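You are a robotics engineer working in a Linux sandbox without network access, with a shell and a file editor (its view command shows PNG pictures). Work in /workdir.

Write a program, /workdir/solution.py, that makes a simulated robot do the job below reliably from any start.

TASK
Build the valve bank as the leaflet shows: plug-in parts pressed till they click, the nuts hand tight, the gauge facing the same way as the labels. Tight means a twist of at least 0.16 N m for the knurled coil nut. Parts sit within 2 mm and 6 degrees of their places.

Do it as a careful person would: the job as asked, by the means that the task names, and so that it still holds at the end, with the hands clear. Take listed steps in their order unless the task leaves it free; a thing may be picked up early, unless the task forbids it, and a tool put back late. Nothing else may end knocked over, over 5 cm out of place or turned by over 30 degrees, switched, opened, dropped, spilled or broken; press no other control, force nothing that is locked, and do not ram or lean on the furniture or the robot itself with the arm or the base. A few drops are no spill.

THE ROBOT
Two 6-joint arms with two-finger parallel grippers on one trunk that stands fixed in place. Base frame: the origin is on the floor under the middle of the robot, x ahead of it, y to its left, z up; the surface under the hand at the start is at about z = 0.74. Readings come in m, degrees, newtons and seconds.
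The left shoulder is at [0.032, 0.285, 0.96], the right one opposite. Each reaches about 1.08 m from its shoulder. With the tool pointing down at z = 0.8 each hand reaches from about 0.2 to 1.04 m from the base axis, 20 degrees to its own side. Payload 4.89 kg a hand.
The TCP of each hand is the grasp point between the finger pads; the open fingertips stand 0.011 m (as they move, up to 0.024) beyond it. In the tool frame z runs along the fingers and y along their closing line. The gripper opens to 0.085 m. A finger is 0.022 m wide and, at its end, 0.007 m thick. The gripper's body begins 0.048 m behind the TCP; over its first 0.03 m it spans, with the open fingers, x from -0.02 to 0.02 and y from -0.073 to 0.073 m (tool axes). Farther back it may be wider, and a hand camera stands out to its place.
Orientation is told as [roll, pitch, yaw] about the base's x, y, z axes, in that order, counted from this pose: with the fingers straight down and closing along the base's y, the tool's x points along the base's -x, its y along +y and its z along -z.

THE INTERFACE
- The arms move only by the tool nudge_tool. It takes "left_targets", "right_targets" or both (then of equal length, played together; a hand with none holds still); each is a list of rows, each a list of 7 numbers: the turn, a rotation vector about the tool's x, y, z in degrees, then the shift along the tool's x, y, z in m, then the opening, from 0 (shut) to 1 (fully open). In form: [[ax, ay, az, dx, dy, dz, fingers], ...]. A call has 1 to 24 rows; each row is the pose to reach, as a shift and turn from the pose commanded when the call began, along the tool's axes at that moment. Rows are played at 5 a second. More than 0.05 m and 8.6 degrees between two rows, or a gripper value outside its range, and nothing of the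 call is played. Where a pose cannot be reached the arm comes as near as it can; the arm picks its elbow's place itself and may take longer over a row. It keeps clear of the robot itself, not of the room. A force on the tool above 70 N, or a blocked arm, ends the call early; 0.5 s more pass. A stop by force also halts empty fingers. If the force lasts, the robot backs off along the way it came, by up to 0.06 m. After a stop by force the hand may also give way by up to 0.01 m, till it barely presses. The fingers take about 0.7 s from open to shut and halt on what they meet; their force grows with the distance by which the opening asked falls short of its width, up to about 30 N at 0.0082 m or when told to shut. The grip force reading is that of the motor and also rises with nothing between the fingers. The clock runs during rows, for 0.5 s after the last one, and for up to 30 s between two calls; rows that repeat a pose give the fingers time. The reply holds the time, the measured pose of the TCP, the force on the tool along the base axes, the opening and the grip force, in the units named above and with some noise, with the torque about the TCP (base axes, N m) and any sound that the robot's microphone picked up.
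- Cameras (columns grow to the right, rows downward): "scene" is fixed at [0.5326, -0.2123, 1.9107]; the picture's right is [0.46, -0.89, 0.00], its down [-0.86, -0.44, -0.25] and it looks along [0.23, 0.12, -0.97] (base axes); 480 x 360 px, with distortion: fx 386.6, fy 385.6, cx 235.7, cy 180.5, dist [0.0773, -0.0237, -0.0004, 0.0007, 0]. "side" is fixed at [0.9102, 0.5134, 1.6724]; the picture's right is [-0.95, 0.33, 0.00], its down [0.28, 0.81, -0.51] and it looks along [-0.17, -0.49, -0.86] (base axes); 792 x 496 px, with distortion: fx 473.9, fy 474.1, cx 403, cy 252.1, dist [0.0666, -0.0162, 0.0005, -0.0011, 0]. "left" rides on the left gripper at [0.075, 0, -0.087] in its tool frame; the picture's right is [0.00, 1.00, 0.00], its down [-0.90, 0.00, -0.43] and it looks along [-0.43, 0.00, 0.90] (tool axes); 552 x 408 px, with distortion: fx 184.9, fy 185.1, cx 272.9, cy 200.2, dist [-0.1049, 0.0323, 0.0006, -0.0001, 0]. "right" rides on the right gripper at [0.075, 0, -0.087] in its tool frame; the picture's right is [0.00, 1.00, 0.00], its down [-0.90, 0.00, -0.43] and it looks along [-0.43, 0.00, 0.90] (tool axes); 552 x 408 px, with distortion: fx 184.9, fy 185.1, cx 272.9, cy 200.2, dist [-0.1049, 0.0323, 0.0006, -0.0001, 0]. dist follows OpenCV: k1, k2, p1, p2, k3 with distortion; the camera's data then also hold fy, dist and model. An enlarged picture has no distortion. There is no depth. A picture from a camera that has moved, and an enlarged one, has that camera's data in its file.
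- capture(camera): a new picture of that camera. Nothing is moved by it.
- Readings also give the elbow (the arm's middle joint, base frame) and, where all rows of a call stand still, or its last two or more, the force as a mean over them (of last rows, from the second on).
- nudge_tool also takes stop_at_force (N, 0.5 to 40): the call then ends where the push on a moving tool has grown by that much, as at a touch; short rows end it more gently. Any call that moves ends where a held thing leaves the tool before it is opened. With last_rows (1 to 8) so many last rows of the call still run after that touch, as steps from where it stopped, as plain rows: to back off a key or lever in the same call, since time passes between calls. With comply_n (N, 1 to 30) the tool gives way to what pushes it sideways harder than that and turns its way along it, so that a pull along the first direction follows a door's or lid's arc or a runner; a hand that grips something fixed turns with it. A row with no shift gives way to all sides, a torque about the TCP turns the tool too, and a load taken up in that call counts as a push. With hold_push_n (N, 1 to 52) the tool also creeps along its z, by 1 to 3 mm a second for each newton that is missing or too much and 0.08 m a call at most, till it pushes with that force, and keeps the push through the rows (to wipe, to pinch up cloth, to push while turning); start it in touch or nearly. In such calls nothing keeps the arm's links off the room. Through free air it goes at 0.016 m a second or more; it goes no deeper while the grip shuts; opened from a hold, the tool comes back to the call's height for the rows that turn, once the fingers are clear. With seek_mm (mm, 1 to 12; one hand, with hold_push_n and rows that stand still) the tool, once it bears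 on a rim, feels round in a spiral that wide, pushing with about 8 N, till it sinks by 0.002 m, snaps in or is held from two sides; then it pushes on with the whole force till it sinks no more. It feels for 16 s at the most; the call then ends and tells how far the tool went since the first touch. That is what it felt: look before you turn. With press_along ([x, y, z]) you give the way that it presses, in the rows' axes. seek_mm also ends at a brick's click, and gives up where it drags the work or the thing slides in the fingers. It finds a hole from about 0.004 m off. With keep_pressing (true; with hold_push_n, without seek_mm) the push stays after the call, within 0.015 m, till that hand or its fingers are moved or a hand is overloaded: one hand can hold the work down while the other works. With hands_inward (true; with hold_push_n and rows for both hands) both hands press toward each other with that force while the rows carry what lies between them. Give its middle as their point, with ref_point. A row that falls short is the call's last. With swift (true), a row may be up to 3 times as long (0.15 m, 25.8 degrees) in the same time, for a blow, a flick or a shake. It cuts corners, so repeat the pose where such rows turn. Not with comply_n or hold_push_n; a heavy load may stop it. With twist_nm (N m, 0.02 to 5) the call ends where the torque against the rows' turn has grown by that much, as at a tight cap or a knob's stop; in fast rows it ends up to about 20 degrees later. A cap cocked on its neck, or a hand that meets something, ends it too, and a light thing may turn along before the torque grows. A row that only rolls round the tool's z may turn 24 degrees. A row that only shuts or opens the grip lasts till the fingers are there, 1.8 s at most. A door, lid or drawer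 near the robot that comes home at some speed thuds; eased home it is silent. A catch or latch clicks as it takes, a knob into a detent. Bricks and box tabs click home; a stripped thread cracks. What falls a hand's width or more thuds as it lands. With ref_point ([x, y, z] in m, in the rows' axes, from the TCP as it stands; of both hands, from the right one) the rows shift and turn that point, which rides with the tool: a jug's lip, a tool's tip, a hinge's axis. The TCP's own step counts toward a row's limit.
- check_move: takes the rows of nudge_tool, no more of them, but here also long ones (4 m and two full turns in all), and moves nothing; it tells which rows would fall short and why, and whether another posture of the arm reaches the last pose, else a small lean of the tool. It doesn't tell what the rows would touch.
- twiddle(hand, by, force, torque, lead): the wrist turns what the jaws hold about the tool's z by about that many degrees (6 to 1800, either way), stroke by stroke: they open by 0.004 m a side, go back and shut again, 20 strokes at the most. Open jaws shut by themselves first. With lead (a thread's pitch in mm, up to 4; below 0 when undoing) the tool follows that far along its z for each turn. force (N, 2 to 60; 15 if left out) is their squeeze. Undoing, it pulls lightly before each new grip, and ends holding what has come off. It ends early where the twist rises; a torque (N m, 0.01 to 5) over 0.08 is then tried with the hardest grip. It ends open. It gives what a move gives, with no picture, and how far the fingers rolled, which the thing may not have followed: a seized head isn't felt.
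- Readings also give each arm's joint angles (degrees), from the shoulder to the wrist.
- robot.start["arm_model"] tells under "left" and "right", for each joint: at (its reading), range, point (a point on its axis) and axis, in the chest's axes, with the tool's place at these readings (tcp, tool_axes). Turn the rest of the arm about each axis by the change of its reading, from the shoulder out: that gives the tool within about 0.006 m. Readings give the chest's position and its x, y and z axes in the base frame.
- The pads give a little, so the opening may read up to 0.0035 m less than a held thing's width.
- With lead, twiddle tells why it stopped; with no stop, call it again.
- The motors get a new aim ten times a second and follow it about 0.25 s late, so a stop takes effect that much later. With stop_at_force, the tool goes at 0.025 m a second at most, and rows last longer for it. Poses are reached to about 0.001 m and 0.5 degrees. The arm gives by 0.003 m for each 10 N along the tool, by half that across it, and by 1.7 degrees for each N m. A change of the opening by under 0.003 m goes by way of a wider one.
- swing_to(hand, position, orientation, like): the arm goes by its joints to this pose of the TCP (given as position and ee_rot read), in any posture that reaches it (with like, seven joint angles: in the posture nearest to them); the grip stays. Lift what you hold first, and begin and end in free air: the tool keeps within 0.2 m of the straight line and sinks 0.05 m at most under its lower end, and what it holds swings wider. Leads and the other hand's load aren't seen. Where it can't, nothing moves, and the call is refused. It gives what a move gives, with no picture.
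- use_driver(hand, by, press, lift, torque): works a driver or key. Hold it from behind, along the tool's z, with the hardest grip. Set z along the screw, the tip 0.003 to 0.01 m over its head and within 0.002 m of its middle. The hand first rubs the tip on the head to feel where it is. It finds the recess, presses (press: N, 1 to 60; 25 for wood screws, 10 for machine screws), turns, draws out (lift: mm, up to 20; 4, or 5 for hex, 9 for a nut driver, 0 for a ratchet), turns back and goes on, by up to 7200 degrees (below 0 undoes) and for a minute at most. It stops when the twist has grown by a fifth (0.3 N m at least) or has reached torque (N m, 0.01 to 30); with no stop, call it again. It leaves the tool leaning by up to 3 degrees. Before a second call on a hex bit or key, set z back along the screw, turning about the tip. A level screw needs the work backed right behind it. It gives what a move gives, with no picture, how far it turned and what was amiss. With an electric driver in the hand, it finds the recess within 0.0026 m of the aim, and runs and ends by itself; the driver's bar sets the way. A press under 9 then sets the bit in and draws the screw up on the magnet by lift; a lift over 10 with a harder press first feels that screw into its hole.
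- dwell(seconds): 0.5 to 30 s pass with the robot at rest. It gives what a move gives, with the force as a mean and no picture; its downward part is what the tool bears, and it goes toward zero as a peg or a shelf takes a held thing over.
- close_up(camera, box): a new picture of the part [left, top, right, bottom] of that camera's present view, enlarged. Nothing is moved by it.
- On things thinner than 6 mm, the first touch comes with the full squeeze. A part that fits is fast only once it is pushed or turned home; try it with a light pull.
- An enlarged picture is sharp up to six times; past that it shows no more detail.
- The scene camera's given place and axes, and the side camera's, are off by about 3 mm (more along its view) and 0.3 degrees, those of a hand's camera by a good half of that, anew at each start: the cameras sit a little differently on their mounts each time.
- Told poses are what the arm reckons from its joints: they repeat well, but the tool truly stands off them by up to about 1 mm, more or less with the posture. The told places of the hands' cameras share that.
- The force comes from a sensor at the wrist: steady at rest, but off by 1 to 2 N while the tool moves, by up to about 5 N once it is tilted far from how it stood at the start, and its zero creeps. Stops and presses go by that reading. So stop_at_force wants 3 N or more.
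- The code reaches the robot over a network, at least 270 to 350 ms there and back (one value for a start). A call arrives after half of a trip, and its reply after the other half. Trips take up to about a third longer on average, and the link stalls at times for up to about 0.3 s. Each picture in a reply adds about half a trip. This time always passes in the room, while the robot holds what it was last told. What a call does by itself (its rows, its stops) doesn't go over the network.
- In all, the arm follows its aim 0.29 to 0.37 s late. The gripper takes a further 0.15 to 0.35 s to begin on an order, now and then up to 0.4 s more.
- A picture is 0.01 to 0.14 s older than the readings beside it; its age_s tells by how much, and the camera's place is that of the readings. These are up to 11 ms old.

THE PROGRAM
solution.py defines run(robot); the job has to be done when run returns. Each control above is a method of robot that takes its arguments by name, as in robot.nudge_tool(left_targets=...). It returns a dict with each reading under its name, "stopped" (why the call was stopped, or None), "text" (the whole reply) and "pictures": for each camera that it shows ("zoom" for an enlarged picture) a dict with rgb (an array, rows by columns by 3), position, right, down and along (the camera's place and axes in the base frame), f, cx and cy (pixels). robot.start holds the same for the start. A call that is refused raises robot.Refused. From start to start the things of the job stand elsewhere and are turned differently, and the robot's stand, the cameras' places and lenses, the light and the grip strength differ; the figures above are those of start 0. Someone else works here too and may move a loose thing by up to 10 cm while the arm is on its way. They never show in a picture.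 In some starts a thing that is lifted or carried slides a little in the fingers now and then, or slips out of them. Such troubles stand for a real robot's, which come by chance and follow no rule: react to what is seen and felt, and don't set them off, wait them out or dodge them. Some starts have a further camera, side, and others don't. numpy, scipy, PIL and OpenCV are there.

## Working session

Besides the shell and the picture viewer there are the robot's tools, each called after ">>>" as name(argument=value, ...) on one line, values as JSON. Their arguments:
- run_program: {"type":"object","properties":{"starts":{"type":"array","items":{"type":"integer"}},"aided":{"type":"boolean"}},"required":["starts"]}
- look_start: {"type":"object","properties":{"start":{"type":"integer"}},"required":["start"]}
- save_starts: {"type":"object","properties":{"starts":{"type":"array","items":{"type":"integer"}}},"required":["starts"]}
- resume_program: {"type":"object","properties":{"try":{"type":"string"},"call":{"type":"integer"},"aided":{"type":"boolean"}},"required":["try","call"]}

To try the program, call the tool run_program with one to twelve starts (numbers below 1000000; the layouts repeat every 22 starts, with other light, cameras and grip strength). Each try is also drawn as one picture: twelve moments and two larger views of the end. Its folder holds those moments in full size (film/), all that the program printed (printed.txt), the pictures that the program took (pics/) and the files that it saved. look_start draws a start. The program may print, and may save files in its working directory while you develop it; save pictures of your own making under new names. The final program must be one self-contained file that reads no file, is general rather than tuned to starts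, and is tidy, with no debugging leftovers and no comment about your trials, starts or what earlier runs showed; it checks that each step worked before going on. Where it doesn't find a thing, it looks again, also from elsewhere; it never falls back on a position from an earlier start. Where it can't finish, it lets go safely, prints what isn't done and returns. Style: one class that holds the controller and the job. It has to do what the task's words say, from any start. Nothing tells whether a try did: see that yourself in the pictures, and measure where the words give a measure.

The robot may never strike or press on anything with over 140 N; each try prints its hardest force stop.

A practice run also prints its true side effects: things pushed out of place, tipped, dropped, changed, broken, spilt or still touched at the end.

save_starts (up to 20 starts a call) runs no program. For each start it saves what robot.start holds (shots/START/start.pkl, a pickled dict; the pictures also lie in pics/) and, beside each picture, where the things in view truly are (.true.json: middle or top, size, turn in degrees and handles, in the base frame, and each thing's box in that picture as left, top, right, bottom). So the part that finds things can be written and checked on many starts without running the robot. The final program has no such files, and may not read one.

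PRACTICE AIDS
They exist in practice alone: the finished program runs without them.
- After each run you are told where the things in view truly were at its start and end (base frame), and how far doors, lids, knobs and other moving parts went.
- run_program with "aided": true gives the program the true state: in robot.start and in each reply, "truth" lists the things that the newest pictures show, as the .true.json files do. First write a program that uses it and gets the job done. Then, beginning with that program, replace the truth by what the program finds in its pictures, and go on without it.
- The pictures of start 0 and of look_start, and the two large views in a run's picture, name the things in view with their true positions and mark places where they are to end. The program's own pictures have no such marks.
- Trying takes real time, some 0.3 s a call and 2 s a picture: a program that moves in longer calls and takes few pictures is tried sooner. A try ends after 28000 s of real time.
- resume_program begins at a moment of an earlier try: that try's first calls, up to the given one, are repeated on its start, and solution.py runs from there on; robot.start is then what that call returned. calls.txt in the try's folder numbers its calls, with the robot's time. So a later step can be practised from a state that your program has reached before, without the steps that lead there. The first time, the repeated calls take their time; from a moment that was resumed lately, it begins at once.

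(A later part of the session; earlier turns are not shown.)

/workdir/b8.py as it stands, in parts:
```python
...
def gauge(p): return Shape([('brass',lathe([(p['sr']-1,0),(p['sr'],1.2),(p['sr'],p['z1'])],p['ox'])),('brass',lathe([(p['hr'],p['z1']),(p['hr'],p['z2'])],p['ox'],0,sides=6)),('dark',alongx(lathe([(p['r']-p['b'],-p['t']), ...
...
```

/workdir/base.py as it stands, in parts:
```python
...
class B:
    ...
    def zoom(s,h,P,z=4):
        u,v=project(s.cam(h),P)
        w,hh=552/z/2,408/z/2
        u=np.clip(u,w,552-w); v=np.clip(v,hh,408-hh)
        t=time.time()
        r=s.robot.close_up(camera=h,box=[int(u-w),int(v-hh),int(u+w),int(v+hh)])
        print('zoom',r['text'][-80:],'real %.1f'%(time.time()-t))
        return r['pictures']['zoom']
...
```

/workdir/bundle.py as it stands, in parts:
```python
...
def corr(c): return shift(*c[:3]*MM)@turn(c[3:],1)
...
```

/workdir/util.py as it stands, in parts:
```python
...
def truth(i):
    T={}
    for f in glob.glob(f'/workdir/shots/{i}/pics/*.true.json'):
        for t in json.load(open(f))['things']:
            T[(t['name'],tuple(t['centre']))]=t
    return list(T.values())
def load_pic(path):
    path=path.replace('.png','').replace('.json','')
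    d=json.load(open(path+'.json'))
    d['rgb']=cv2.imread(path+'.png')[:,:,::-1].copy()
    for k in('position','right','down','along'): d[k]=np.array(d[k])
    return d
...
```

View /workdir/v.png

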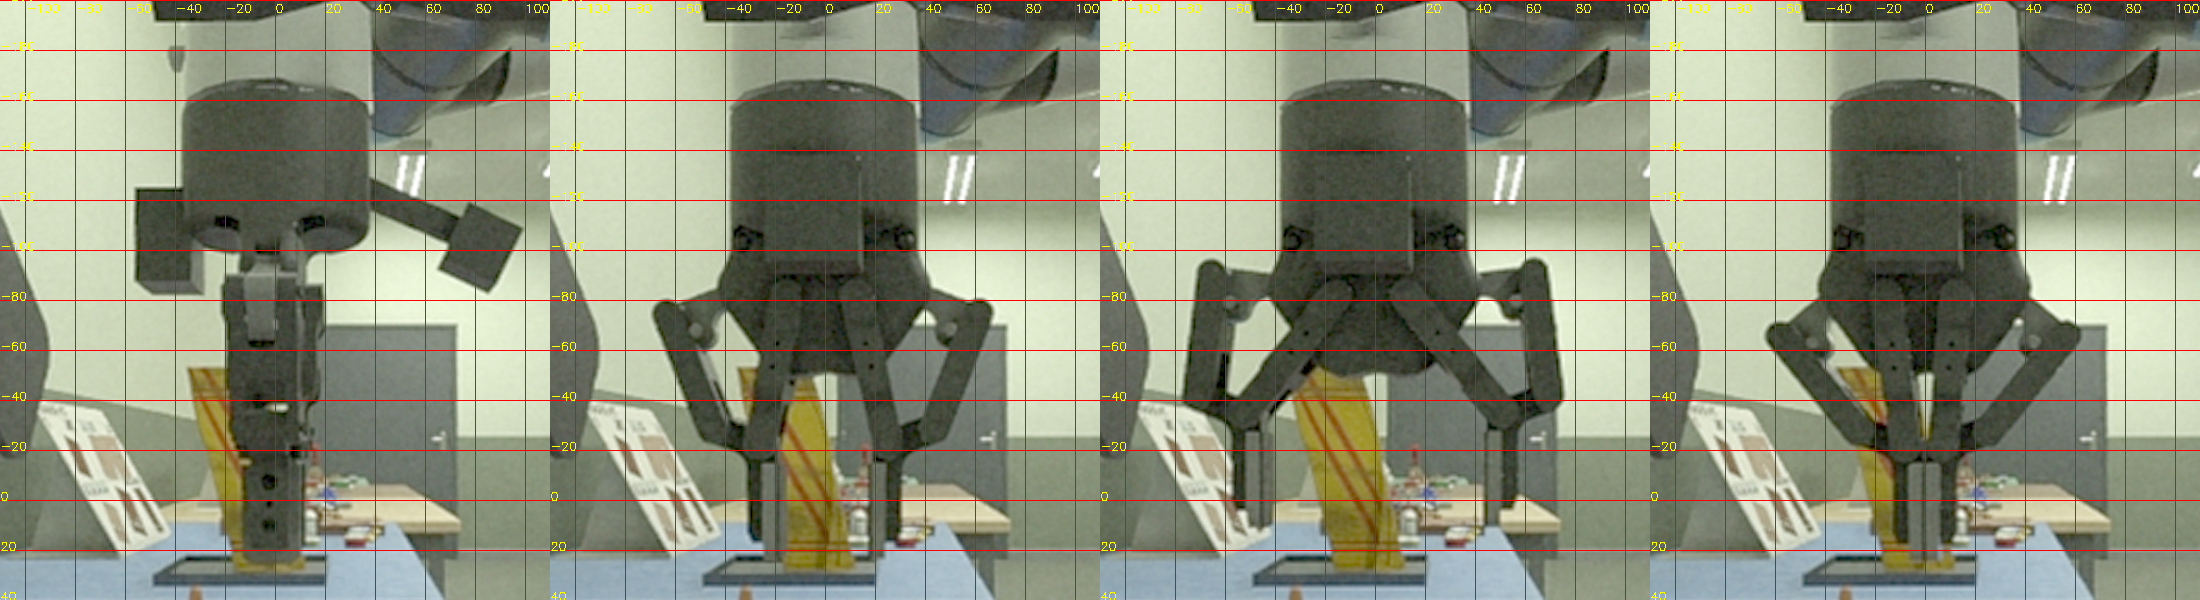

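```bash
cd /workdir && cat > src/a_geom.py <<'E'
"""Builds the valve bank of the leaflet: gaskets, valves, blanking block, coils, nuts, silencers, coupling, gauge.

Lengths are in metres and angles in degrees, except that shapes are drawn in millimetres. A pose is a 4 x 4 matrix.
"""
from functools import lru_cache
from itertools import product
from types import SimpleNamespace as Record

import cv2
import numpy as np
from scipy.spatial import ConvexHull
from scipy.spatial.transform import Rotation

MM = 1e-3
X, Y, Z = np.eye(3)


# ---------------------------------------------------------------- poses

def shift(x=0.0, y=0.0, z=0.0):
    pose = np.eye(4)
    pose[:3, 3] = x, y, z
    return pose


def turn(axis, degrees=1):
    pose = np.eye(4)
    pose[:3, :3] = Rotation.from_rotvec(np.asarray(axis, float) * degrees, degrees=True).as_matrix()
    return pose


def frame(y, z, origin=(0, 0, 0)):
    """The pose with this z axis whose y axis is as near to y as it can be."""
    pose = shift(*origin)
    x = unit(np.cross(y, z))
    pose[:3, :3] = np.stack([x, np.cross(unit(z), x), unit(z)], 1)
    return pose


def inverse(pose):
    back = np.eye(4)
    back[:3, :3] = pose[:3, :3].T
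    back[:3, 3] = -pose[:3, :3].T @ pose[:3, 3]
    return back


def carry(pose, points):
    return points @ pose[:3, :3].T + pose[:3, 3]


def moved(pose, offset):
    return shift(*offset) @ pose


def turned(pose, rotation, about=None):
    """The pose turned by a rotation vector in base axes about a point, by default its own origin."""
    about = pose[:3, 3] if about is None else about
    return shift(*about) @ turn(rotation) @ shift(*-about) @ pose


def rotation_between(a, b):
    """The rotation vector in base axes that turns pose a like pose b."""
    return Rotation.from_matrix(b[:3, :3] @ a[:3, :3].T).as_rotvec(degrees=True)


def blend(a, b, share):
    return moved(turned(a, rotation_between(a, b) * share), (b - a)[:3, 3] * share)


def heading(vector):
    return np.degrees(np.arctan2(vector[..., 1], vector[..., 0]))


def toward(degrees):
    return np.array([np.cos(np.radians(degrees)), np.sin(np.radians(degrees)), 0])


def wrap(degrees, period=360):
    return (degrees + period / 2) % period - period / 2


def length(vector):
    return np.linalg.norm(vector, axis=-1)


def unit(vector):
    return np.asarray(vector) / (length(vector)[..., None] + 1e-12)


def angle_of(cosine):
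    return np.degrees(np.arccos(np.clip(cosine, -1, 1)))


# ---------------------------------------------------------------- shapes

def circle(radius, z, x=0, y=0, sides=32):
    angle = np.linspace(0, 2 * np.pi, sides, endpoint=False)
    return np.stack([x + radius * np.cos(angle), y + radius * np.sin(angle), np.full(sides, z)], 1)


def rectangle(half_x, half_y, z, x=0, y=0, radius=0):
    angles = np.radians([0, 30, 60, 90] if radius else [0])
    return np.array([(x + sx * (half_x - radius) + radius * np.cos(angle + k * np.pi / 2),
                      y + sy * (half_y - radius) + radius * np.sin(angle + k * np.pi / 2), z)
                     for k, (sx, sy) in enumerate([(1, 1), (-1, 1), (-1, -1), (1, -1)]) for angle in angles])


def lathe(*profile, x=0, y=0, sides=32):
    return np.vstack([circle(radius, z, x, y, sides) for radius, z in profile])


def slab(half_x, half_y, low, high, radius=0, bevel=0):
    levels = [(bevel, low), (0, low + bevel), (0, high - bevel), (bevel, high)]
    return np.vstack([rectangle(half_x - cut, half_y - cut, z, radius=max(radius - cut, 0)) for cut, z in levels])


def box(xs, ys, zs):
    return np.array(list(product(xs, ys, zs)), float)


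def along_x(corners, z):
    """Lays a solid that was drawn along z along x, at the height z."""
    return corners[:, [2, 0, 1]] + [0, 0, z]


def edge_samples(corners, hull):
    """Ends, face normals and sharpness of each edge of a convex solid."""
    normals = hull.equations[:, :3]
    return [(*corners[np.intersect1d(hull.simplices[face], hull.simplices[other])], normals[face], normals[other],
             normals[face] @ normals[other] < 0.3)
            for face, others in enumerate(hull.neighbors) for other in others[others > face]
            if normals[face] @ normals[other] < 0.9999]


def skin_samples(corners, hull, spacing):
    """Evenly spread points on a convex solid, each followed by the normal there."""
    samples = []
    for face, plane in zip(corners[hull.simplices], hull.equations):
        steps = int(length(face - np.roll(face, 1, 0)).max() / spacing * 1.5) + 1
        shares = np.array([(a, b, steps - a - b) for a in range(steps + 1) for b in range(steps + 1 - a)]) / steps
        samples.append(np.hstack([shares @ face, np.tile(plane[:3], (len(shares), 1))]))
    samples = np.vstack(samples)
    return samples[np.unique(np.round(samples[:, :3] / spacing), axis=0, return_index=True)[1]]


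def shape(*solids, marks=(), spacing=1.0):
    """A rigid thing made of (colour, corners) convex solids and flat outlines, with samples of its edges and skin."""
    made = Record(colours=[colour for colour, _ in solids], corners=[], planes=[])
    edges, skin = [], []
    for number, (_, corners) in enumerate(solids):
        hull = ConvexHull(corners)
        made.corners.append(corners[hull.vertices] * MM)
        made.planes.append(np.unique(hull.equations.round(5), axis=0) * [1, 1, 1, MM])
        edges += edge_samples(corners, hull)
        skin.append(np.pad(skin_samples(corners, hull, 2.5 * spacing), ((0, 0), (0, 1)), constant_values=number))
    for outline in marks:
        normal = unit(np.cross(outline[1] - outline[0], outline[2] - outline[1]))
        edges += [(a, b, normal, normal, True) for a, b in zip(outline, np.roll(outline, -1, 0))]
    samples = []
    for a, b, first, second, sharp in edges:
        count = int(np.ceil(length(b - a) / spacing))
        samples += [(*(a + (b - a) * (k + 0.5) / count) * MM, *unit(b - a), *first, *second, sharp,
                     length(b - a) / count / spacing) for k in range(count)]
    samples, skin = np.array(samples), np.vstack(skin)
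    made.points, made.tangents, made.first, made.second = np.split(samples[:, :12], 4, axis=1)
    made.sharp, made.weights = samples[:, 12] > 0, samples[:, 13]
    skin = skin[depth_in(made, skin[:, :3] * MM + skin[:, 3:6] * 0.2 * MM) < 0]
    made.skin, made.normals, made.solid = skin[:, :3] * MM, skin[:, 3:6], skin[:, 6].astype(int)
    made.hull = np.vstack(made.corners)
    made.middle = (made.hull.min(0) + made.hull.max(0)) / 2
    made.radius = length(made.hull - made.middle).max()
    return made


def depth_in(form, points):
    """How deep the points lie inside the shape; below zero outside."""
    return -np.min([(points @ planes[:, :3].T + planes[:, 3]).max(-1) for planes in form.planes], 0)


def hides(form, points, eye, margin):
    """Which points lie behind the shape, grown by the margin, as seen from the eye, all in the shape's frame."""
    hidden = np.zeros(len(points), bool)
    for planes in form.planes:
        depth = points @ planes[:, :3].T + planes[:, 3] - margin
        rate = (eye - points) @ planes[:, :3].T
        crossing = -depth / np.where(np.abs(rate) < 1e-12, 1e-12, rate)
        enters = np.where(rate < 0, crossing, 0).max(1)
        leaves = np.where(rate >= 0, crossing, 1).min(1)
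        hidden |= np.maximum(enters, 0) < np.minimum(leaves, 1)
    return hidden


E
cat > src/b_shapes.py <<'E'
# ---------------------------------------------------------------- the things of the job

STEM = ("brass", lathe((2.9, 0), (3.9, 1.2), (3.9, 11)))
STATIONS = {"red": 87, "blue": 29, "green": -29, "dark": -87}
PORTS = {"silencer": [(22, -148), (-22, -148)], "coupling": [(-24, 146)], "gauge": [(18, 146)]}


def manifold_shape():
    pins = [(x, y) for x in (-14, 14) for y in STATIONS.values()]
    labels = [(colour, box((-43.5, -36.5), (y - 17, y + 17), (0, 0.1))) for colour, y in STATIONS.items()]
    plates = [(colour, box((-45.1, -45), (y - 20, y + 20), (-19.5, -6.7))) for colour, y in STATIONS.items()]
    return shape(("grey", slab(45, 180, -26, 0, 4, 0.9)), *labels, *plates,
                 *[("brass", lathe((3.9, 0), (3.9, 9.5), (2.6, 11), x=x, y=y, sides=24)) for x, y in pins],
                 marks=[circle(1.85, 11, x, y, 16) for x, y in pins], spacing=1.5)


def valve_shape(colour):
    fittings = [("brass", along_x(lathe((6.3, side * a), (6.3, side * b), sides=6)[:, [1, 0, 2]], 15))
                for side in (-1, 1) for a, b in ((26, 29), (32.5, 36))]
    return shape((colour, slab(26, 15, 0, 26, 2, 0.6)), ("grey", lathe((5, 26), (5, 55))),
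                 ("grey", lathe((4, 55), (4, 65.5), (2.8, 67))), *fittings)


MANIFOLD = manifold_shape()
SHAPES = {
    "gasket": shape(("orange", slab(27, 16, 0, 3, 4)),
                    marks=[circle(4.63, z, x, sides=24)[::way] for x in (-14, 14) for z, way in ((3, 1), (0, -1))]),
    **{colour + " valve": valve_shape(colour) for colour in ("red", "blue", "green")},
    "blanking block": shape(("dark", slab(26, 15, 0, 16, 2, 0.6)), marks=[circle(3, 16, x, sides=16) for x in (-14, 14)]),
    "coil": shape(("dark", lathe((15, 0), (16, 1), (16, 8))), ("grey", lathe((16.1, 8), (16.1, 22))),
                  ("dark", lathe((16, 22), (16, 29), (15, 30)))),
    "nut": shape(("yellow", lathe((11.8, 0), (12.6, 0.8), (12.6, 11.2), (11.8, 12)))),
    "silencer": shape(STEM, ("brass", lathe((9.1, 11), (9.1, 18), sides=6)),
                      ("copper", lathe((7.45, 18), (7.45, 30.2), (5.1, 42), (4.1, 43)))),
    "coupling": shape(STEM, ("brass", lathe((9.3, 11), (9.3, 19.7), sides=6)), ("grey", lathe((7.15, 19.7), (7.15, 32))),
                      ("red", lathe((7, 32), (7, 35.7))), marks=[circle(3.1, 35.7)]),
    "gauge": shape(STEM, ("brass", lathe((7, 11), (7, 22), sides=6)),
                   ("dark", along_x(lathe((19.1, -8.1), (20.9, -6.6), (20.9, 13), (20.3, 13.7)), 42)),
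                   ("white", along_x(lathe((18.6, -8.3), (18.6, -8.1)), 42))),
}


E
cat > src/c_arm.py <<'E'
# ---------------------------------------------------------------- the arms and grippers

SIDES = {"left": 1, "right": -1}
OTHER = {"left": "right", "right": "left"}
DOWN = np.diag([-1.0, 1, -1, 1])
CAMERA = shift(0.0751, 0, -0.0874) @ turn(Y, -25.52) @ turn(Z, 90)
FULL_GAP = 0.0853
SHOULDER = np.array([0.06, 0.42, 0.96])
UPPER_ARM, FOREARM, WRIST_ASIDE, WRIST_AHEAD, WRIST_TO_TCP = 0.425, 0.392, 0.134, 0.1, 0.242


def tip_reach(gap):
    """How far the fingertips stand beyond the TCP at this opening."""
    return np.sqrt(0.0575 ** 2 - (0.037 - (FULL_GAP - gap) / 2) ** 2) - 0.0332


def pad_solids(gap):
    inner, tip = gap / 2 / MM, tip_reach(gap) / MM
    outline = [(11, tip - 37.4)] + [(5.9 + 5.1 * np.cos(a), tip - 5.1 + 5.1 * np.sin(a)) for a in np.linspace(0, np.pi / 2, 5)]
    return [("dark", np.array([(way * x, side * y, z) for y in (inner, inner + 6.55) for way in (-1, 1) for x, z in outline]))
            for side in (-1, 1)]


@lru_cache(maxsize=None)
def gripper(gap_mm):
    """The gripper with its camera, in the tool frame."""
    inner, tip = gap_mm / 2, tip_reach(gap_mm * MM) / MM
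    elbow_y, elbow_z = np.interp(gap_mm, (0, 34, 85), (55, 61, 66)), np.interp(gap_mm, (0, 34, 85), (-66, -74, -90))
    finger = [(11, [(inner, tip), (inner + 7, tip), (inner, tip - 38), (inner + 7, tip - 38)]),
              (8, [(inner + 7, tip - 5), (inner + 12.5, tip - 8), (inner + 7, tip - 40), (inner + 13.5, tip - 40)]),
              (13.5, [(inner + 7, tip - 38), (inner + 28, tip - 46), (inner + 32, tip - 52), (inner + 7, tip - 54),
                      (elbow_y + 7, elbow_z + 3), (elbow_y + 5, elbow_z - 7), (30, -90)]),
              (19.5, [(inner + 1, tip - 41), (inner + 12, tip - 39), (inner + 14, tip - 47), (7, -80), (19, -86)])]
    solids = [np.array([(x, side * y, z) for x in (-half, half) for y, z in outline])
              for half, outline in finger for side in (-1, 1)]
    solids += [np.vstack([box((-16, 16), (-21, 21), (-48,)), box((-20, 20), (-42, 42), (-78, -98))]),
               lathe((38, -96), (40, -200), sides=12), box((-58, -30), (-19, 19), (-82, -126)),
               np.array([(x, y, z) for y in (-22, 22) for x, z in ((65, -92), (87, -82), (100, -108), (77, -120))]),
               box((36, 70), (-8, 8), (-102, -129))]
    return shape(*[("dark", corners) for corners in solids], spacing=2.8)


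def posture(hand, poses):
    """How the arm stands for each of the tool poses, with its elbow up."""
    side = SIDES[hand]
    shoulder = SHOULDER * [1, side, 1]
    axis = poses[..., :3, 2]
    wrist = poses[..., :3, 3] - WRIST_TO_TCP * axis
    away = wrist - shoulder
    swing = np.radians(heading(away)) + side * np.arcsin(np.minimum(WRIST_ASIDE / length(away[..., :2]), 1))
    ahead = np.stack([np.cos(swing), np.sin(swing), np.zeros_like(swing)], -1)
    aside = np.cross(Z, ahead)
    outward = unit(np.cross(axis, aside))
    reach = wrist - WRIST_AHEAD * outward - shoulder
    span = np.hypot((reach * ahead).sum(-1), reach[..., 2])
    bend = angle_of((span ** 2 - UPPER_ARM ** 2 - FOREARM ** 2) / (2 * UPPER_ARM * FOREARM))
    rise = np.arctan2(reach[..., 2], (reach * ahead).sum(-1)) + np.radians(bend) * FOREARM / (UPPER_ARM + FOREARM)
    elbow = shoulder + UPPER_ARM * (np.cos(rise)[..., None] * ahead + np.sin(rise)[..., None] * Z)
    roll = np.degrees(np.arctan2((poses[..., :3, 1] * outward).sum(-1), -(poses[..., :3, 0] * outward).sum(-1)))
    return Record(bend=bend, roll=roll, lean=90 - angle_of((axis * aside).sum(-1)), wrist=wrist, outward=outward,
                  knuckle=shoulder + reach, outer=side * aside, elbow=elbow, ahead=ahead)


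def reachable(hand, poses, least_bend=14):
    arm = posture(hand, poses)
    return (arm.bend > least_bend) & (arm.bend < 150) & (np.abs(arm.roll) < 170) & (np.abs(arm.lean) < 62)


def with_roll(hand, pose, roll):
    """The pose rolled about the tool's axis till the arm's last joint stands at this angle."""
    return pose @ turn(Z, posture(hand, pose).roll - roll)


E
cat > src/d_view.py <<'E'
# ---------------------------------------------------------------- pictures

def camera_pose(picture):
    return frame(picture["down"], picture["along"], picture["position"])


def make_view(picture, pose):
    """An enlarged picture, which has no distortion, taken from the pose."""
    rgb = np.asarray(picture["rgb"])
    tone = cv2.GaussianBlur(np.log(rgb.astype(np.float32) + 40), (0, 0), 0.8)
    brightness = tone.mean(2, keepdims=True)
    return Record(pose=pose, eye=pose[:3, 3], rgb=rgb, size=np.array(rgb.shape[1::-1]), blockers=[],
                  focal=np.array([picture["f"], picture.get("fy", picture["f"])]),
                  centre=np.array([picture["cx"], picture["cy"]]), tone=0.8 * brightness + 2.2 * (tone - brightness))


def project(view, points):
    local = (points - view.pose[:3, 3]) @ view.pose[:3, :3]
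    return local[..., :2] / np.maximum(local[..., 2:], MM) * view.focal + view.centre


def in_picture(view, pixels, border=0):
    return ((pixels >= border) & (pixels < view.size - 1 - border)).all(-1)


def unblocked(view, points, margin=1.2 * MM):
    clear = np.ones(len(points), bool)
    for form, pose in view.blockers:
        back = inverse(pose)
        clear &= ~hides(form, carry(back, points), carry(back, view.eye), margin)
    return clear


def model_edges(view, form, pose):
    """The shape's outlines and sharp edges as they would show: points, pixels, normals in the picture, weights."""
    eye = carry(inverse(pose), view.eye)
    sight = eye - form.points
    first, second = (form.first * sight).sum(1) > 0, (form.second * sight).sum(1) > 0
    index = np.flatnonzero((first != second) | (first & form.sharp))
    index = index[in_picture(view, project(view, carry(pose, form.points[index])), 4)]
    index = index[~hides(form, form.points[index], eye, -0.15 * MM)]
    index = index[unblocked(view, carry(pose, form.points[index]))]
    points = carry(pose, form.points[index])
    pixels = project(view, points)
    along = project(view, points + form.tangents[index] @ pose[:3, :3].T * 1e-4) - pixels
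    across_sight = length(np.cross(form.tangents[index], unit(sight[index])))
    return points, pixels, unit(along[:, ::-1] * [1, -1]), form.weights[index] * across_sight


def picture_edges(view, pixels, normals, reach):
    """How far along each normal the picture's nearest clear edge lies, and how much it counts (0 to 1)."""
    steps = np.arange(-int(reach) - 3, int(reach) + 4)
    line = pixels[:, None] + steps[:, None] * normals[:, None]
    side = normals[:, None, ::-1] * [1, -1]
    profile = sum(cv2.remap(view.tone, (line + k * side).astype(np.float32), None, cv2.INTER_LINEAR,
                            borderMode=cv2.BORDER_REPLICATE) for k in (-1.5, 0, 1.5)) / 3
    slope = length(profile[:, 2:] - profile[:, :-2]) / 2
    a, b, c = slope[:, :-2], slope[:, 1:-1], slope[:, 2:]
    merit = np.where((b >= a) & (b > c), b * np.exp(-0.5 * (steps[2:-2] / reach) ** 2), 0)
    best = merit.argmax(1)
    a, b, c, merit = (values[np.arange(len(best)), best] for values in (a, b, c, merit))
    offset = steps[2:-2][best] + np.clip(0.5 * (a - c) / np.minimum(a - 2 * b + c, -1e-6), -0.5, 0.5)
    return offset, np.clip((np.where(merit > 0, b, 0) - 0.02) / 0.05, 0, 1)


def fit(views, form, pose, spread, axes=np.eye(4), reaches=(10, 6, 4, 3, 2, 2)):
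    """Moves the pose till the shape's edges lie on those of the pictures.

    spread is how far it may be off along and about the given axes (mm and degrees). Returns the pose and the share
    of its edges that were found.
    """
    freedom = np.kron(np.eye(2), axes[:3, :3].T) * np.array(spread, float)[:, None]
    total, share = np.zeros(6), 0.0
    for reach in reaches:
        pivot = carry(pose, form.middle)
        rates, offsets, strengths, weights = [], [], [], []
        for view in views:
            points, pixels, normals, weight = model_edges(view, form, pose)
            if len(points):
                motion = freedom[:, None, :3] * MM + np.cross(np.radians(freedom[:, None, 3:]), points - pivot)
                rates.append(((project(view, points + motion * 1e-3) - pixels) * normals).sum(-1).T * 1e3)
                offset, strength = picture_edges(view, pixels, normals, reach)
                offsets.append(offset), strengths.append(strength), weights.append(weight)
        if not rates:
            return pose, 0.0
        rates, offsets, strengths, weights = map(np.concatenate, (rates, offsets, strengths, weights))
        step = np.zeros(6)
        for _ in range(6):
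            trust = weights * strengths / (1 + ((offsets - rates @ step) / (reach / 3)) ** 2) / (2 * reach)
            step = np.linalg.solve(rates.T @ (rates * trust[:, None]) + np.eye(6), rates.T @ (trust * offsets) - total)
        total += step
        change = step @ freedom
        pose = moved(turned(pose, change[3:], pivot), change[:3] * MM)
        share = (weights * np.sqrt(strengths) * (np.abs(offsets - rates @ step) < 1.5)).sum() / weights.sum()
    return pose, share


E
cat > dev.py <<'E'
def draw(view,form,pose,im=None,s=2,col=(0,255,255)):
    if im is None: im=cv2.resize(view.rgb[:,:,::-1],None,fx=s,fy=s,interpolation=cv2.INTER_CUBIC)
    _,px,_,_=model_edges(view,form,pose)
    for u in px: cv2.circle(im,(int(round(((u[0]+.5)*s-.5)*16)),int(round(((u[1]+.5)*s-.5)*16))),10,col,-1,cv2.LINE_AA,4)
    return im
np.set_printoptions(precision=2,suppress=True,linewidth=170)
E
cat > t1.py <<'E'
import time; t=time.time()
for f in('src/a_geom.py','src/b_shapes.py','src/c_arm.py','src/d_view.py','dev.py'): exec(open(f).read())
print(time.time()-t); t=time.time(); g=gripper(30); print(time.time()-t,len(g.skin),len(MANIFOLD.points),len(MANIFOLD.skin))
from util import load_pic,truth
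import pickle,glob
def told(r,h):
    T=shift(*r[h+'_position']); T[:3,:3]=Rotation.from_euler('xyz',r[h+'_ee_rot'],degrees=True).as_matrix(); return T@DOWN
cams=pickle.load(open('cams.pkl','rb'))
for d,c in zip(('005_start21','005_start3'),cams):
    log=pickle.load(open(f'runs/{d}/log.pkl','rb')); fs=sorted(glob.glob(f'runs/{d}/pics/*zoom.png'))
    for r in log[:15:3]:
        for h in SIDES:
            a=posture(h,told(r,h)); print(h,r[h+'_joint angles'],round(a.bend,1),round(a.lean,1),round(a.roll,1),a.elbow,r[h+'_elbow'])
    for k in (15,16):
        p=load_pic(fs[k]); v=make_view(p,CAMERA); S=shape(*pad_solids(FULL_GAP if k==15 else log[k]['right_finger_gap']),spacing=0.5)
        T,q=fit([v],S,np.eye(4),[2,2,2,.15,.15,.15],reaches=(14,10,6,4,3,2,2))
        E=inverse(CAMERA)@inverse(T)@CAMERA; print(q,E[:3,3]*1000,rotation_between(np.eye(4),E),c)
for t in sorted(truth(4),key=lambda t:t['name']): print(t['name'],t['centre'],t['yaw'])
E
python3 t1.py
```

```text
1.291555404663086
0.0630331039428711 1864 6208 6509
left [-0.3, 22.3, 0.0, 81.8, 104.1, 90.0, -0.4] 81.9 -0.0 0.4 [0.22 0.42 1.35] [0.221, 0.414, 1.353]
right [17.3, 54.6, 0.0, 55.8, 124.4, 94.7, 16.9] 55.8 -4.6 16.9 [ 0.39 -0.32  1.21] [0.3891, -0.3101, 1.206]
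left [-0.3, 22.3, 0.0, 81.8, 104.2, 90.0, -0.3] 81.9 -0.0 0.4 [0.22 0.42 1.35] [0.221, 0.414, 1.353]
right [10.9, 52.4, 0.0, 58.5, 120.6, 91.9, 10.9] 58.5 -1.9 10.9 [ 0.39 -0.36  1.22] [0.389, -0.349, 1.219]
left [-0.3, 22.3, 0.0, 81.9, 104.1, 90.0, -0.3] 81.8 0.0 0.4 [0.22 0.42 1.35] [0.221, 0.414, 1.353]
right [10.4, 31.8, 0.0, 83.9, 135.3, 93.7, 9.9] 83.8 -3.7 9.9 [ 0.28 -0.38  1.32] [0.2792, -0.373, 1.321]
left [-0.3, 22.3, 0.0, 81.8, 104.1, 90.0, -0.4] 81.8 0.0 0.4 [0.22 0.42 1.35] [0.221, 0.414, 1.353]
right [0.4, 41.3, 0.0, 99.9, 181.3, 90.3, 0.4] 100.0 -0.3 0.4 [ 0.34 -0.42  1.28] [0.34, -0.4111, 1.2789]
left [-0.3, 22.3, 0.0, 81.8, 104.1, 90.0, -0.4] 81.8 0.0 0.4 [0.22 0.42 1.35] [0.221, 0.414, 1.353]
right [-4.0, 41.8, 0.0, 79.3, 128.2, 83.1, 136.6] 79.2 6.9 136.6 [ 0.34 -0.44  1.28] [0.343, -0.433, 1.2771]
0.7925287428440609 [-0.33  0.01  1.8 ] [-0.03  0.04  0.06] [-0.48 -0.    1.94 -0.01  0.05  0.1 ]
0.8497130063710844 [-0.33 -0.    1.81] [-0.03  0.04  0.03] [-0.48 -0.    1.94 -0.01  0.05  0.1 ]
left [-5.6, 19.9, 0.0, 87.2, 107.1, 90.0, -5.6] 87.2 0.0 5.6 [0.2  0.43 1.36] [0.2039, 0.4271, 1.36]
right [18.7, 68.3, 0.0, 28.8, 111.3, 94.8, 18.1] 28.8 -4.7 18.0 [ 0.43 -0.29  1.12] [0.4319, -0.2872, 1.1171]
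left [-5.5, 19.8, 0.0, 87.2, 107.1, 90.0, -5.6] 87.1 0.0 5.6 [0.2  0.43 1.36] [0.2039, 0.4271, 1.36]
right [12.8, 65.0, 0.0, 33.8, 108.7, 92.2, 12.9] 33.7 -2.2 12.9 [ 0.44 -0.33  1.14] [0.434, -0.328, 1.1401]
left [-5.5, 19.8, 0.0, 87.2, 107.0, 90.0, -5.6] 87.2 0.0 5.5 [0.2  0.43 1.36] [0.2039, 0.4271, 1.36]
right [12.8, 41.0, 0.0, 68.4, 128.8, 94.5, 11.9] 68.3 -4.5 12.0 [ 0.33 -0.36  1.28] [0.33, -0.3521, 1.281]
left [-5.5, 19.8, 0.0, 87.2, 107.0, 90.0, -5.6] 87.2 0.0 5.5 [0.2  0.43 1.36] [0.2039, 0.4271, 1.36]
right [3.9, 47.4, 0.0, 87.0, 174.3, 92.3, 2.8] 86.9 -2.4 2.8 [ 0.37 -0.4   1.25] [0.372, -0.392, 1.2482]
left [-5.5, 19.8, 0.0, 87.2, 107.0, 90.0, -5.6] 87.2 0.0 5.5 [0.2  0.43 1.36] [0.2039, 0.4271, 1.36]
right [-0.8, 49.8, 0.0, 64.5, 121.9, 83.3, 139.7] 64.5 6.7 139.6 [ 0.38 -0.42  1.24] [0.385, -0.4168, 1.2341]
0.7695083690112078 [-0.85 -0.42 -2.52] [ 0.07  0.04 -0.04] [-1.01 -0.25 -2.4   0.24  0.08 -0.1 ]
0.8223499976424917 [-0.84 -0.47 -2.27] [ 0.07  0.04 -0.02] [-1.01 -0.25 -2.4   0.24  0.08 -0.1 ]
blanking block [0.717, -0.396, 0.748] -147.0
knurled coil nut [0.711, 0.294, 0.746] 106.0
knurled coil nut [0.839, 0.101, 0.746] 96.0
knurled coil nut [0.644, -0.029, 0.746] -37.0
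manifold gauge [0.825, -0.409, 0.751] 80.0
plug-in valve [0.657, 0.041, 0.773] -102.0
plug-in valve [0.645, 0.247, 0.773] -41.0
plug-in valve [0.92, 0.075, 0.773] 21.0
solenoid coil [0.983, 0.318, 0.755] -127.0
solenoid coil [0.845, 0.154, 0.755] 24.0
solenoid coil [0.982, -0.127, 0.755] -5.0
supply coupling [0.648, -0.191, 0.758] -158.0
valve gasket [0.713, -0.107, 0.758] -88.0
valve gasket [0.715, -0.163, 0.758] -88.0
valve gasket [0.718, -0.219, 0.758] -88.0
valve gasket [0.72, -0.275, 0.758] -88.0
```

```bash
cd /workdir && sed -i 's/return pose @ turn(Z, posture(hand, pose).roll - roll)/return pose @ turn(Z, roll - posture(hand, pose).roll)/' src/c_arm.py && cat > exp.py <<'E'
import pickle,time,os
class E:
    def __init__(s,robot):
        s.robot=robot; s.r=robot.start; s.n=0
        s.open={h:min(1,s.r[h+'_finger_gap']/FULL_GAP) if s.r[h+'_gripper_force']<3 else 0 for h in SIDES}
        s.bias={h:np.zeros(3) for h in SIDES}; s.corr={h:np.eye(4) for h in SIDES}; s.h='right'
    def tool(s,h=None):
        h=h or s.h
        T=shift(*s.r[h+'_position']); T[:3,:3]=Rotation.from_euler('xyz',s.r[h+'_ee_rot'],degrees=True).as_matrix(); return T@DOWN
    def log(s,tag,r):
        h=s.h; s.r=r
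        extra=[l for l in r['text'].split('\n') if not l.startswith(('left_','right_','time','chest'))]
        print(tag,'t',r['time'],'p',np.array(r[h+'_position'])*1000,r[h+'_ee_rot'],'F',r[h+'_wrist_force'],'T',r[h+'_ft_torque'],'gap',r[h+'_finger_gap'],r[h+'_gripper_force'],r['stopped'] or '',' | '.join(extra),{k:v for k,v in r.items() if not k.startswith(('left_','right_','time','chest','text','stopped','pictures','truth'))} or '')
        return r
    def move(s,*goals,gap=None,step=0.045,deg=8,hold=0,tag='move',**kw):
        h=s.h
        if gap is not None: s.open[h]=float(np.clip(gap/FULL_GAP,0,1))
        a=s.tool(); poses=[]; start=a
        for b in goals or [a]:
            n=int(max(length((b-a)[:3,3])/step,length(rotation_between(a,b))/deg))+1
            poses+=[blend(a,b,k/n) for k in range(1,n+1)]; a=b
        poses+=[poses[-1]]*hold
        while poses:
            ch,poses=poses[:24],poses[24:]
            rel=[inverse(start)@p for p in ch]
            rows=[[float(v) for v in(*rotation_between(np.eye(4),p),*p[:3,3],s.open[h])] for p in rel]
            s.log(tag,s.robot.nudge_tool(**{h+'_targets':rows},**kw)); start=ch[-1]
            if s.r['stopped']: break
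        return s.r
    def by(s,x=0,y=0,z=0,**kw): return s.move(moved(s.tool(),(x,y,z)),**kw)
    def grip(s,gap): return s.move(gap=gap,tag='grip')
    def travel(s,T,z=0.93):
        a=s.tool(); up=moved(a,(0,0,max(0,z-a[2,3]))); ov=moved(T,(0,0,max(0,z-T[2,3])))
        def pull(p):
            for k in range(60):
                if reachable(s.h,p): break
                p=moved(p,-0.005*posture(s.h,p).ahead)
            return p
        ra,rb=posture(s.h,up).roll,posture(s.h,ov).roll
        mids=[pull(with_roll(s.h,frame(Y,up[:3,2]*(1-k)+ov[:3,2]*k,up[:3,3]*(1-k)+ov[:3,3]*k),ra*(1-k)+rb*k)) for k in (0,.25,.5,.75,1)]
        s.move(*mids,T,tag='travel')
    def settle(s,T,tol=0.0005):
        for k in range(3):
            if length((s.tool()-T)[:3,3])<tol: break
            s.move(T,tag='settle')
    def look(s,P,radius):
        h=s.h; q=carry(inverse(s.tool()@CAMERA),np.array(P)); u=q[:2]/q[2]; r2=u@u; uv=u*(1-0.105*r2+0.032*r2*r2)*185+[273,200]
        hh=np.clip(radius/length(q)*185*(1+r2),34,200); half=np.array([hh*552/408,hh]); uv=np.clip(uv,half,[552,408]-half)
        p=s.robot.close_up(camera=h,box=[int(v) for v in(*(uv-half),*(uv+half))])['pictures']['zoom']
        T=moved(camera_pose(p)@inverse(CAMERA),-s.bias[h])
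        print('  look: picture tool - reading',(T-s.tool())[:3,3]*1000)
        v=make_view(p,T@CAMERA@s.corr[h]); v.tool=T; v.blockers=[(gripper(round(s.r[h+'_finger_gap']*1000)),T)]
        return v
    def calibrate(s):
        h=s.h; s.log('dwell',s.robot.dwell(seconds=0.5)); v=s.look(carry(s.tool(),np.zeros(3)),0.05); s.bias[h]=(v.tool-s.tool())[:3,3]
        v.pose=CAMERA; v.eye=CAMERA[:3,3]; v.blockers=[]
        S=shape(*pad_solids(FULL_GAP),spacing=0.5); T,q=fit([v],S,np.eye(4),[2,2,2,.15,.15,.15],reaches=(14,10,6,4,3,2,2)); s.save('fingers',v,S,T)
        s.corr[h]=inverse(CAMERA)@inverse(T)@CAMERA; print('calib',q,s.corr[h][:3,3]*1000,s.bias[h]*1000)
    def save(s,name,v,S,T):
        s.n+=1; cv2.imwrite(f'o{s.n:03d}_{name.replace(" ","")}.png',draw(v,S,T))
    def find(s,kind,T,spread=(4,4,0.3,0,0,4),axes=np.eye(4),reaches=(20,14,10,6,4,3,2,2),rad=None):
        S=SHAPES.get(kind,MANIFOLD); v=s.look(carry(T,S.middle),rad or S.radius*1.2+0.01)
        T2,q=fit([v],S,T,spread,axes,reaches); s.save(kind,v,S,T2)
        print('  find',kind,'%.2f'%q,T2[:3,3]*1000,'moved',(T2-T)[:3,3]*1000,rotation_between(T,T2)); s.v=v
        return T2
    def pick(s,kind,P,G,width,margin=0.016,squeeze=0):
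        """G: tool pose in the part's frame"""
        s.open[s.h]=(width+margin)/FULL_GAP
        s.travel(moved(P@G,(0,0,0.06)))
        P=s.find(kind,P); s.move(moved(P@G,(0,0,0.02))); s.move(P@G,stop_at_force=8); s.settle(P@G,0.0008)
        P=s.find(kind,P,reaches=(6,4,3,2))
        s.grip(squeeze); H=inverse(s.tool())@P; s.by(z=0.04)
        return s.inhand(kind,H)
    def inhand(s,kind,H):
        T=s.find(kind,s.tool()@H,spread=(3,1,3,1,5,1.5),axes=s.tool(),reaches=(14,10,6,4,3,2,2))
        H2=inverse(s.v.tool)@T; print('  inhand',H2[:3,3]*1000,'change',(H2-H)[:3,3]*1000,rotation_between(H,H2)); return H2
def grasp(centre,closing,approach,width,reach,aside=0):
    return frame(closing,approach,np.array(centre)*MM)@shift(aside*MM,0,reach*MM-tip_reach(width*MM))
E
cat > e1.py <<'E'
def run(robot):
    e=E(robot)
    e.h='left'; e.move(moved(DOWN,(0.5,0.5,1.05))); e.h='right'
    e.travel(moved(DOWN,(0.84,-0.17,0.88))); e.calibrate()
    e.travel(moved(turn(Y,-15)@DOWN,(0.86,-0.175,0.92)))
    M=e.find('manifold',shift(0.8625,-0.178,0.768),spread=(8,8,2,0,0,2),rad=0.13,reaches=(30,20,14,10,6,4,3,2,2))
    e.travel(moved(DOWN,(0.88,-0.11,0.85)))
    M=e.find('manifold',M,spread=(2,2,2,0,0,1),rad=0.07,reaches=(6,4,3,2,2))
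    print('STATE',repr(dict(M=M.tolist(),bias=e.bias['right'].tolist(),corr=e.corr['right'].tolist())))
    for P,y in((shift(0.713,-0.107,0.757)@turn(Z,2),0.087),(shift(0.72,-0.275,0.757)@turn(Z,2),-0.087)):
        H=e.pick('gasket',P,grasp((0,0,1.5),Y,-Z,32,2.5),0.032,0.012,squeeze=0.029 if y>0 else 0)
        seat=M@shift(0,y,0)
        e.travel(moved(seat,(0,0,0.02))@inverse(H),0.85); H=e.inhand('gasket',H)
        e.settle(moved(seat,(0,0,0.016))@inverse(H)); e.move(moved(seat,(0,0,0.002))@inverse(H),stop_at_force=4)
        e.grip(0.042); e.by(z=0.04); e.find('gasket',seat,spread=(2,2,2,0,0,3),reaches=(6,4,3,2))
    H=e.pick('red valve',shift(0.657,0.041,0.74)@turn(Z,-12),grasp((0,0,15),Y,-Z,30,7),0.03)
    seat=M@shift(0,0.087,0.003)
    e.travel(moved(seat,(0,0,0.02))@inverse(H),0.88); H=e.inhand('red valve',H)
    e.settle(moved(seat,(0,0,0.013))@inverse(H)); print('seat tool z',(seat@inverse(H))[:3,3]*1000)
    e.move(moved(seat,(0,0,-0.002))@inverse(H),stop_at_force=4)
    for k in range(12):
        e.by(z=-0.0015,hold=2)
        if e.r['right_wrist_force'][2]>45: break
    H=e.inhand('red valve',H)
    e.by(z=0.002*e.r['right_wrist_force'][2]/7); e.by(z=0.002,hold=2)
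    e.grip(0.04); e.by(z=0.06); e.find('red valve',seat,spread=(2,2,4,0,0,3))
E
cat > mk.sh <<'E'
#!/bin/sh
cat src/a_geom.py src/b_shapes.py src/c_arm.py src/d_view.py dev.py exp.py $1 > solution.py
E
chmod +x mk.sh; ./mk.sh e1.py; python3 -c "import solution"
```

```text
(no output)
```

>>> run_program(starts=[4])

```text
start 4: the program ran to its end; ended at 102 s after 71 calls; force stops 0; side effects: vb valve0 is still touched; picture: runs/006_start4/film.png
truly, at the start (base frame, m): valve gasket middle [0.713, -0.107, 0.758], turned -88.0 degrees; valve gasket middle [0.715, -0.163, 0.758], turned -88.0 degrees; valve gasket middle [0.718, -0.219, 0.758], turned -88.0 degrees; valve gasket middle [0.72, -0.275, 0.758], turned -88.0 degrees; solenoid coil middle [0.983, 0.318, 0.755], turned -127.0 degrees; solenoid coil middle [0.845, 0.154, 0.755], turned 24.0 degrees; solenoid coil middle [0.982, -0.127, 0.755], turned -5.0 degrees; plug-in valve middle [0.657, 0.041, 0.773], turned -102.0 degrees; plug-in valve middle [0.645, 0.247, 0.773], turned -41.0 degrees; plug-in valve middle [0.92, 0.075, 0.773], turned 21.0 degrees; knurled coil nut middle [0.711, 0.294, 0.746], turned 106.0 degrees; knurled coil nut middle [0.839, 0.101, 0.746], turned 96.0 degrees; knurled coil nut middle [0.644, -0.029, 0.746], turned -37.0 degrees; blanking block middle [0.717, -0.396, 0.748], turned -147.0 degrees; manifold gauge middle [0.825, -0.409, 0.751], turned 80.0 degrees; supply coupling middle [0.648, -0.191, 0.758], turned -158.0 degrees
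truly, at the end (base frame, m): valve gasket middle [0.861, -0.102, 0.778], turned -92.0 degrees; valve gasket middle [0.715, -0.163, 0.758], turned -88.0 degrees; valve gasket middle [0.718, -0.219, 0.758], turned -88.0 degrees; valve gasket middle [0.862, -0.265, 0.778], turned -89.0 degrees; solenoid coil middle [0.983, 0.318, 0.755], turned -127.0 degrees; solenoid coil middle [0.845, 0.154, 0.755], turned 24.0 degrees; solenoid coil middle [0.982, -0.127, 0.755], turned -5.0 degrees; plug-in valve middle [0.863, -0.102, 0.813], turned -92.0 degrees; plug-in valve middle [0.645, 0.247, 0.773], turned -41.0 degrees; plug-in valve middle [0.92, 0.075, 0.773], turned 21.0 degrees; knurled coil nut middle [0.711, 0.294, 0.746], turned 106.0 degrees; knurled coil nut middle [0.839, 0.101, 0.746], turned 96.0 degrees; knurled coil nut middle [0.644, -0.029, 0.746], turned -37.0 degrees; blanking block middle [0.717, -0.396, 0.748], turned -147.0 degrees; manifold gauge middle [0.825, -0.409, 0.751], turned 80.0 degrees; supply coupling middle [0.648, -0.191, 0.758], turned -158.0 degrees
.0, -180.0]}
move t 87.4 p [863.2 -91.2 811.5] [0.1, -0.3, 0.1] F [-2.4, 0.1, 17.7] T [0.13, 0.09, 0.03] gap 0.03 22.6  right joints allow a turn about the tool's z of: [160.0, -180.0] {"right joints allow a turn about the tool's z of": [160.0, -180.0]}
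move t 89.0 p [863.4 -91.  808.7] [0.1, -0.3, 0.1] F [-1.6, 0.8, 15.6] T [0.15, -0.01, 0.02] gap 0.03 22.2  right joints allow a turn about the tool's z of: [160.0, -180.0] {"right joints allow a turn about the tool's z of": [160.0, -180.0]}
move t 90.6 p [863.4 -91.  808.6] [0.1, -0.3, 0.1] F [-2.7, 0.3, 17.8] T [0.14, 0.01, 0.03] gap 0.03 21.1  right joints allow a turn about the tool's z of: [160.0, -180.0] {"right joints allow a turn about the tool's z of": [160.0, -180.0]}
move t 92.2 p [863.6 -90.9 806.4] [0.1, -0.3, 0.1] F [-1.4, 0.4, 16.6] T [0.11, 0.08, 0.04] gap 0.03 21.1  right joints allow a turn about the tool's z of: [160.0, -180.0] {"right joints allow a turn about the tool's z of": [160.0, -180.0]}
move t 93.8 p [863.7 -91.2 805. ] [0.1, -0.2, 0.1] F [-1.7, 0.4, 16.6] T [0.16, 0.09, 0.03] gap 0.03 21.9  right joints allow a turn about the tool's z of: [160.0, -180.0] {"right joints allow a turn about the tool's z of": [160.0, -180.0]}
  look: picture tool - reading [-0.09  0.26  0.17]
  find red valve 0.00 [863.6  -91.07 773.37] moved [0. 0. 0.] [-0.  0. -0.]
  inhand [ 0.11 -0.19 31.8 ] change [-0.1  -0.27  0.17] [ 0.01 -0.02 -0.04]
move t 95.5 p [863.8 -91.2 805. ] [0.1, -0.2, 0.1] F [0.4, 1.5, 8.6] T [0.09, 0.02, 0.03] gap 0.03 21.3  right joints allow a turn about the tool's z of: [160.0, -180.0] {"right joints allow a turn about the tool's z of": [160.0, -180.0]}
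move t 97.1 p [863.8 -91.2 805. ] [0.0, -0.1, 0.1] F [1.5, 1.5, 5.2] T [0.1, 0.04, 0.03] gap 0.03 21.8  right joints allow a turn about the tool's z of: [160.0, -180.0] {"right joints allow a turn about the tool's z of": [160.0, -180.0]}
grip t 100.2 p [863.7 -91.3 805.1] [0.1, -0.1, 0.0] F [0.3, -0.3, 0.0] T [0.04, 0.03, 0.03] gap 0.04 0.2  right joints allow a turn about the tool's z of: [160.0, -180.0] {"right joints allow a turn about the tool's z of": [160.0, -180.0]}
move t 101.7 p [862.3 -91.  861.5] [-0.4, -0.3, 0.1] F [0.2, -0.4, -0.3] T [0.0, 0.03, 0.0] gap 0.04 0.2  right joints allow a turn about the tool's z of: [160.0, -180.0] {"right joints allow a turn about the tool's z of": [160.0, -180.0]}
  look: picture tool - reading [-0.05 -0.32  0.3 ]
  find red valve 0.00 [862.5 -91.  771. ] moved [0. 0. 0.] [0. 0. 0.]
```

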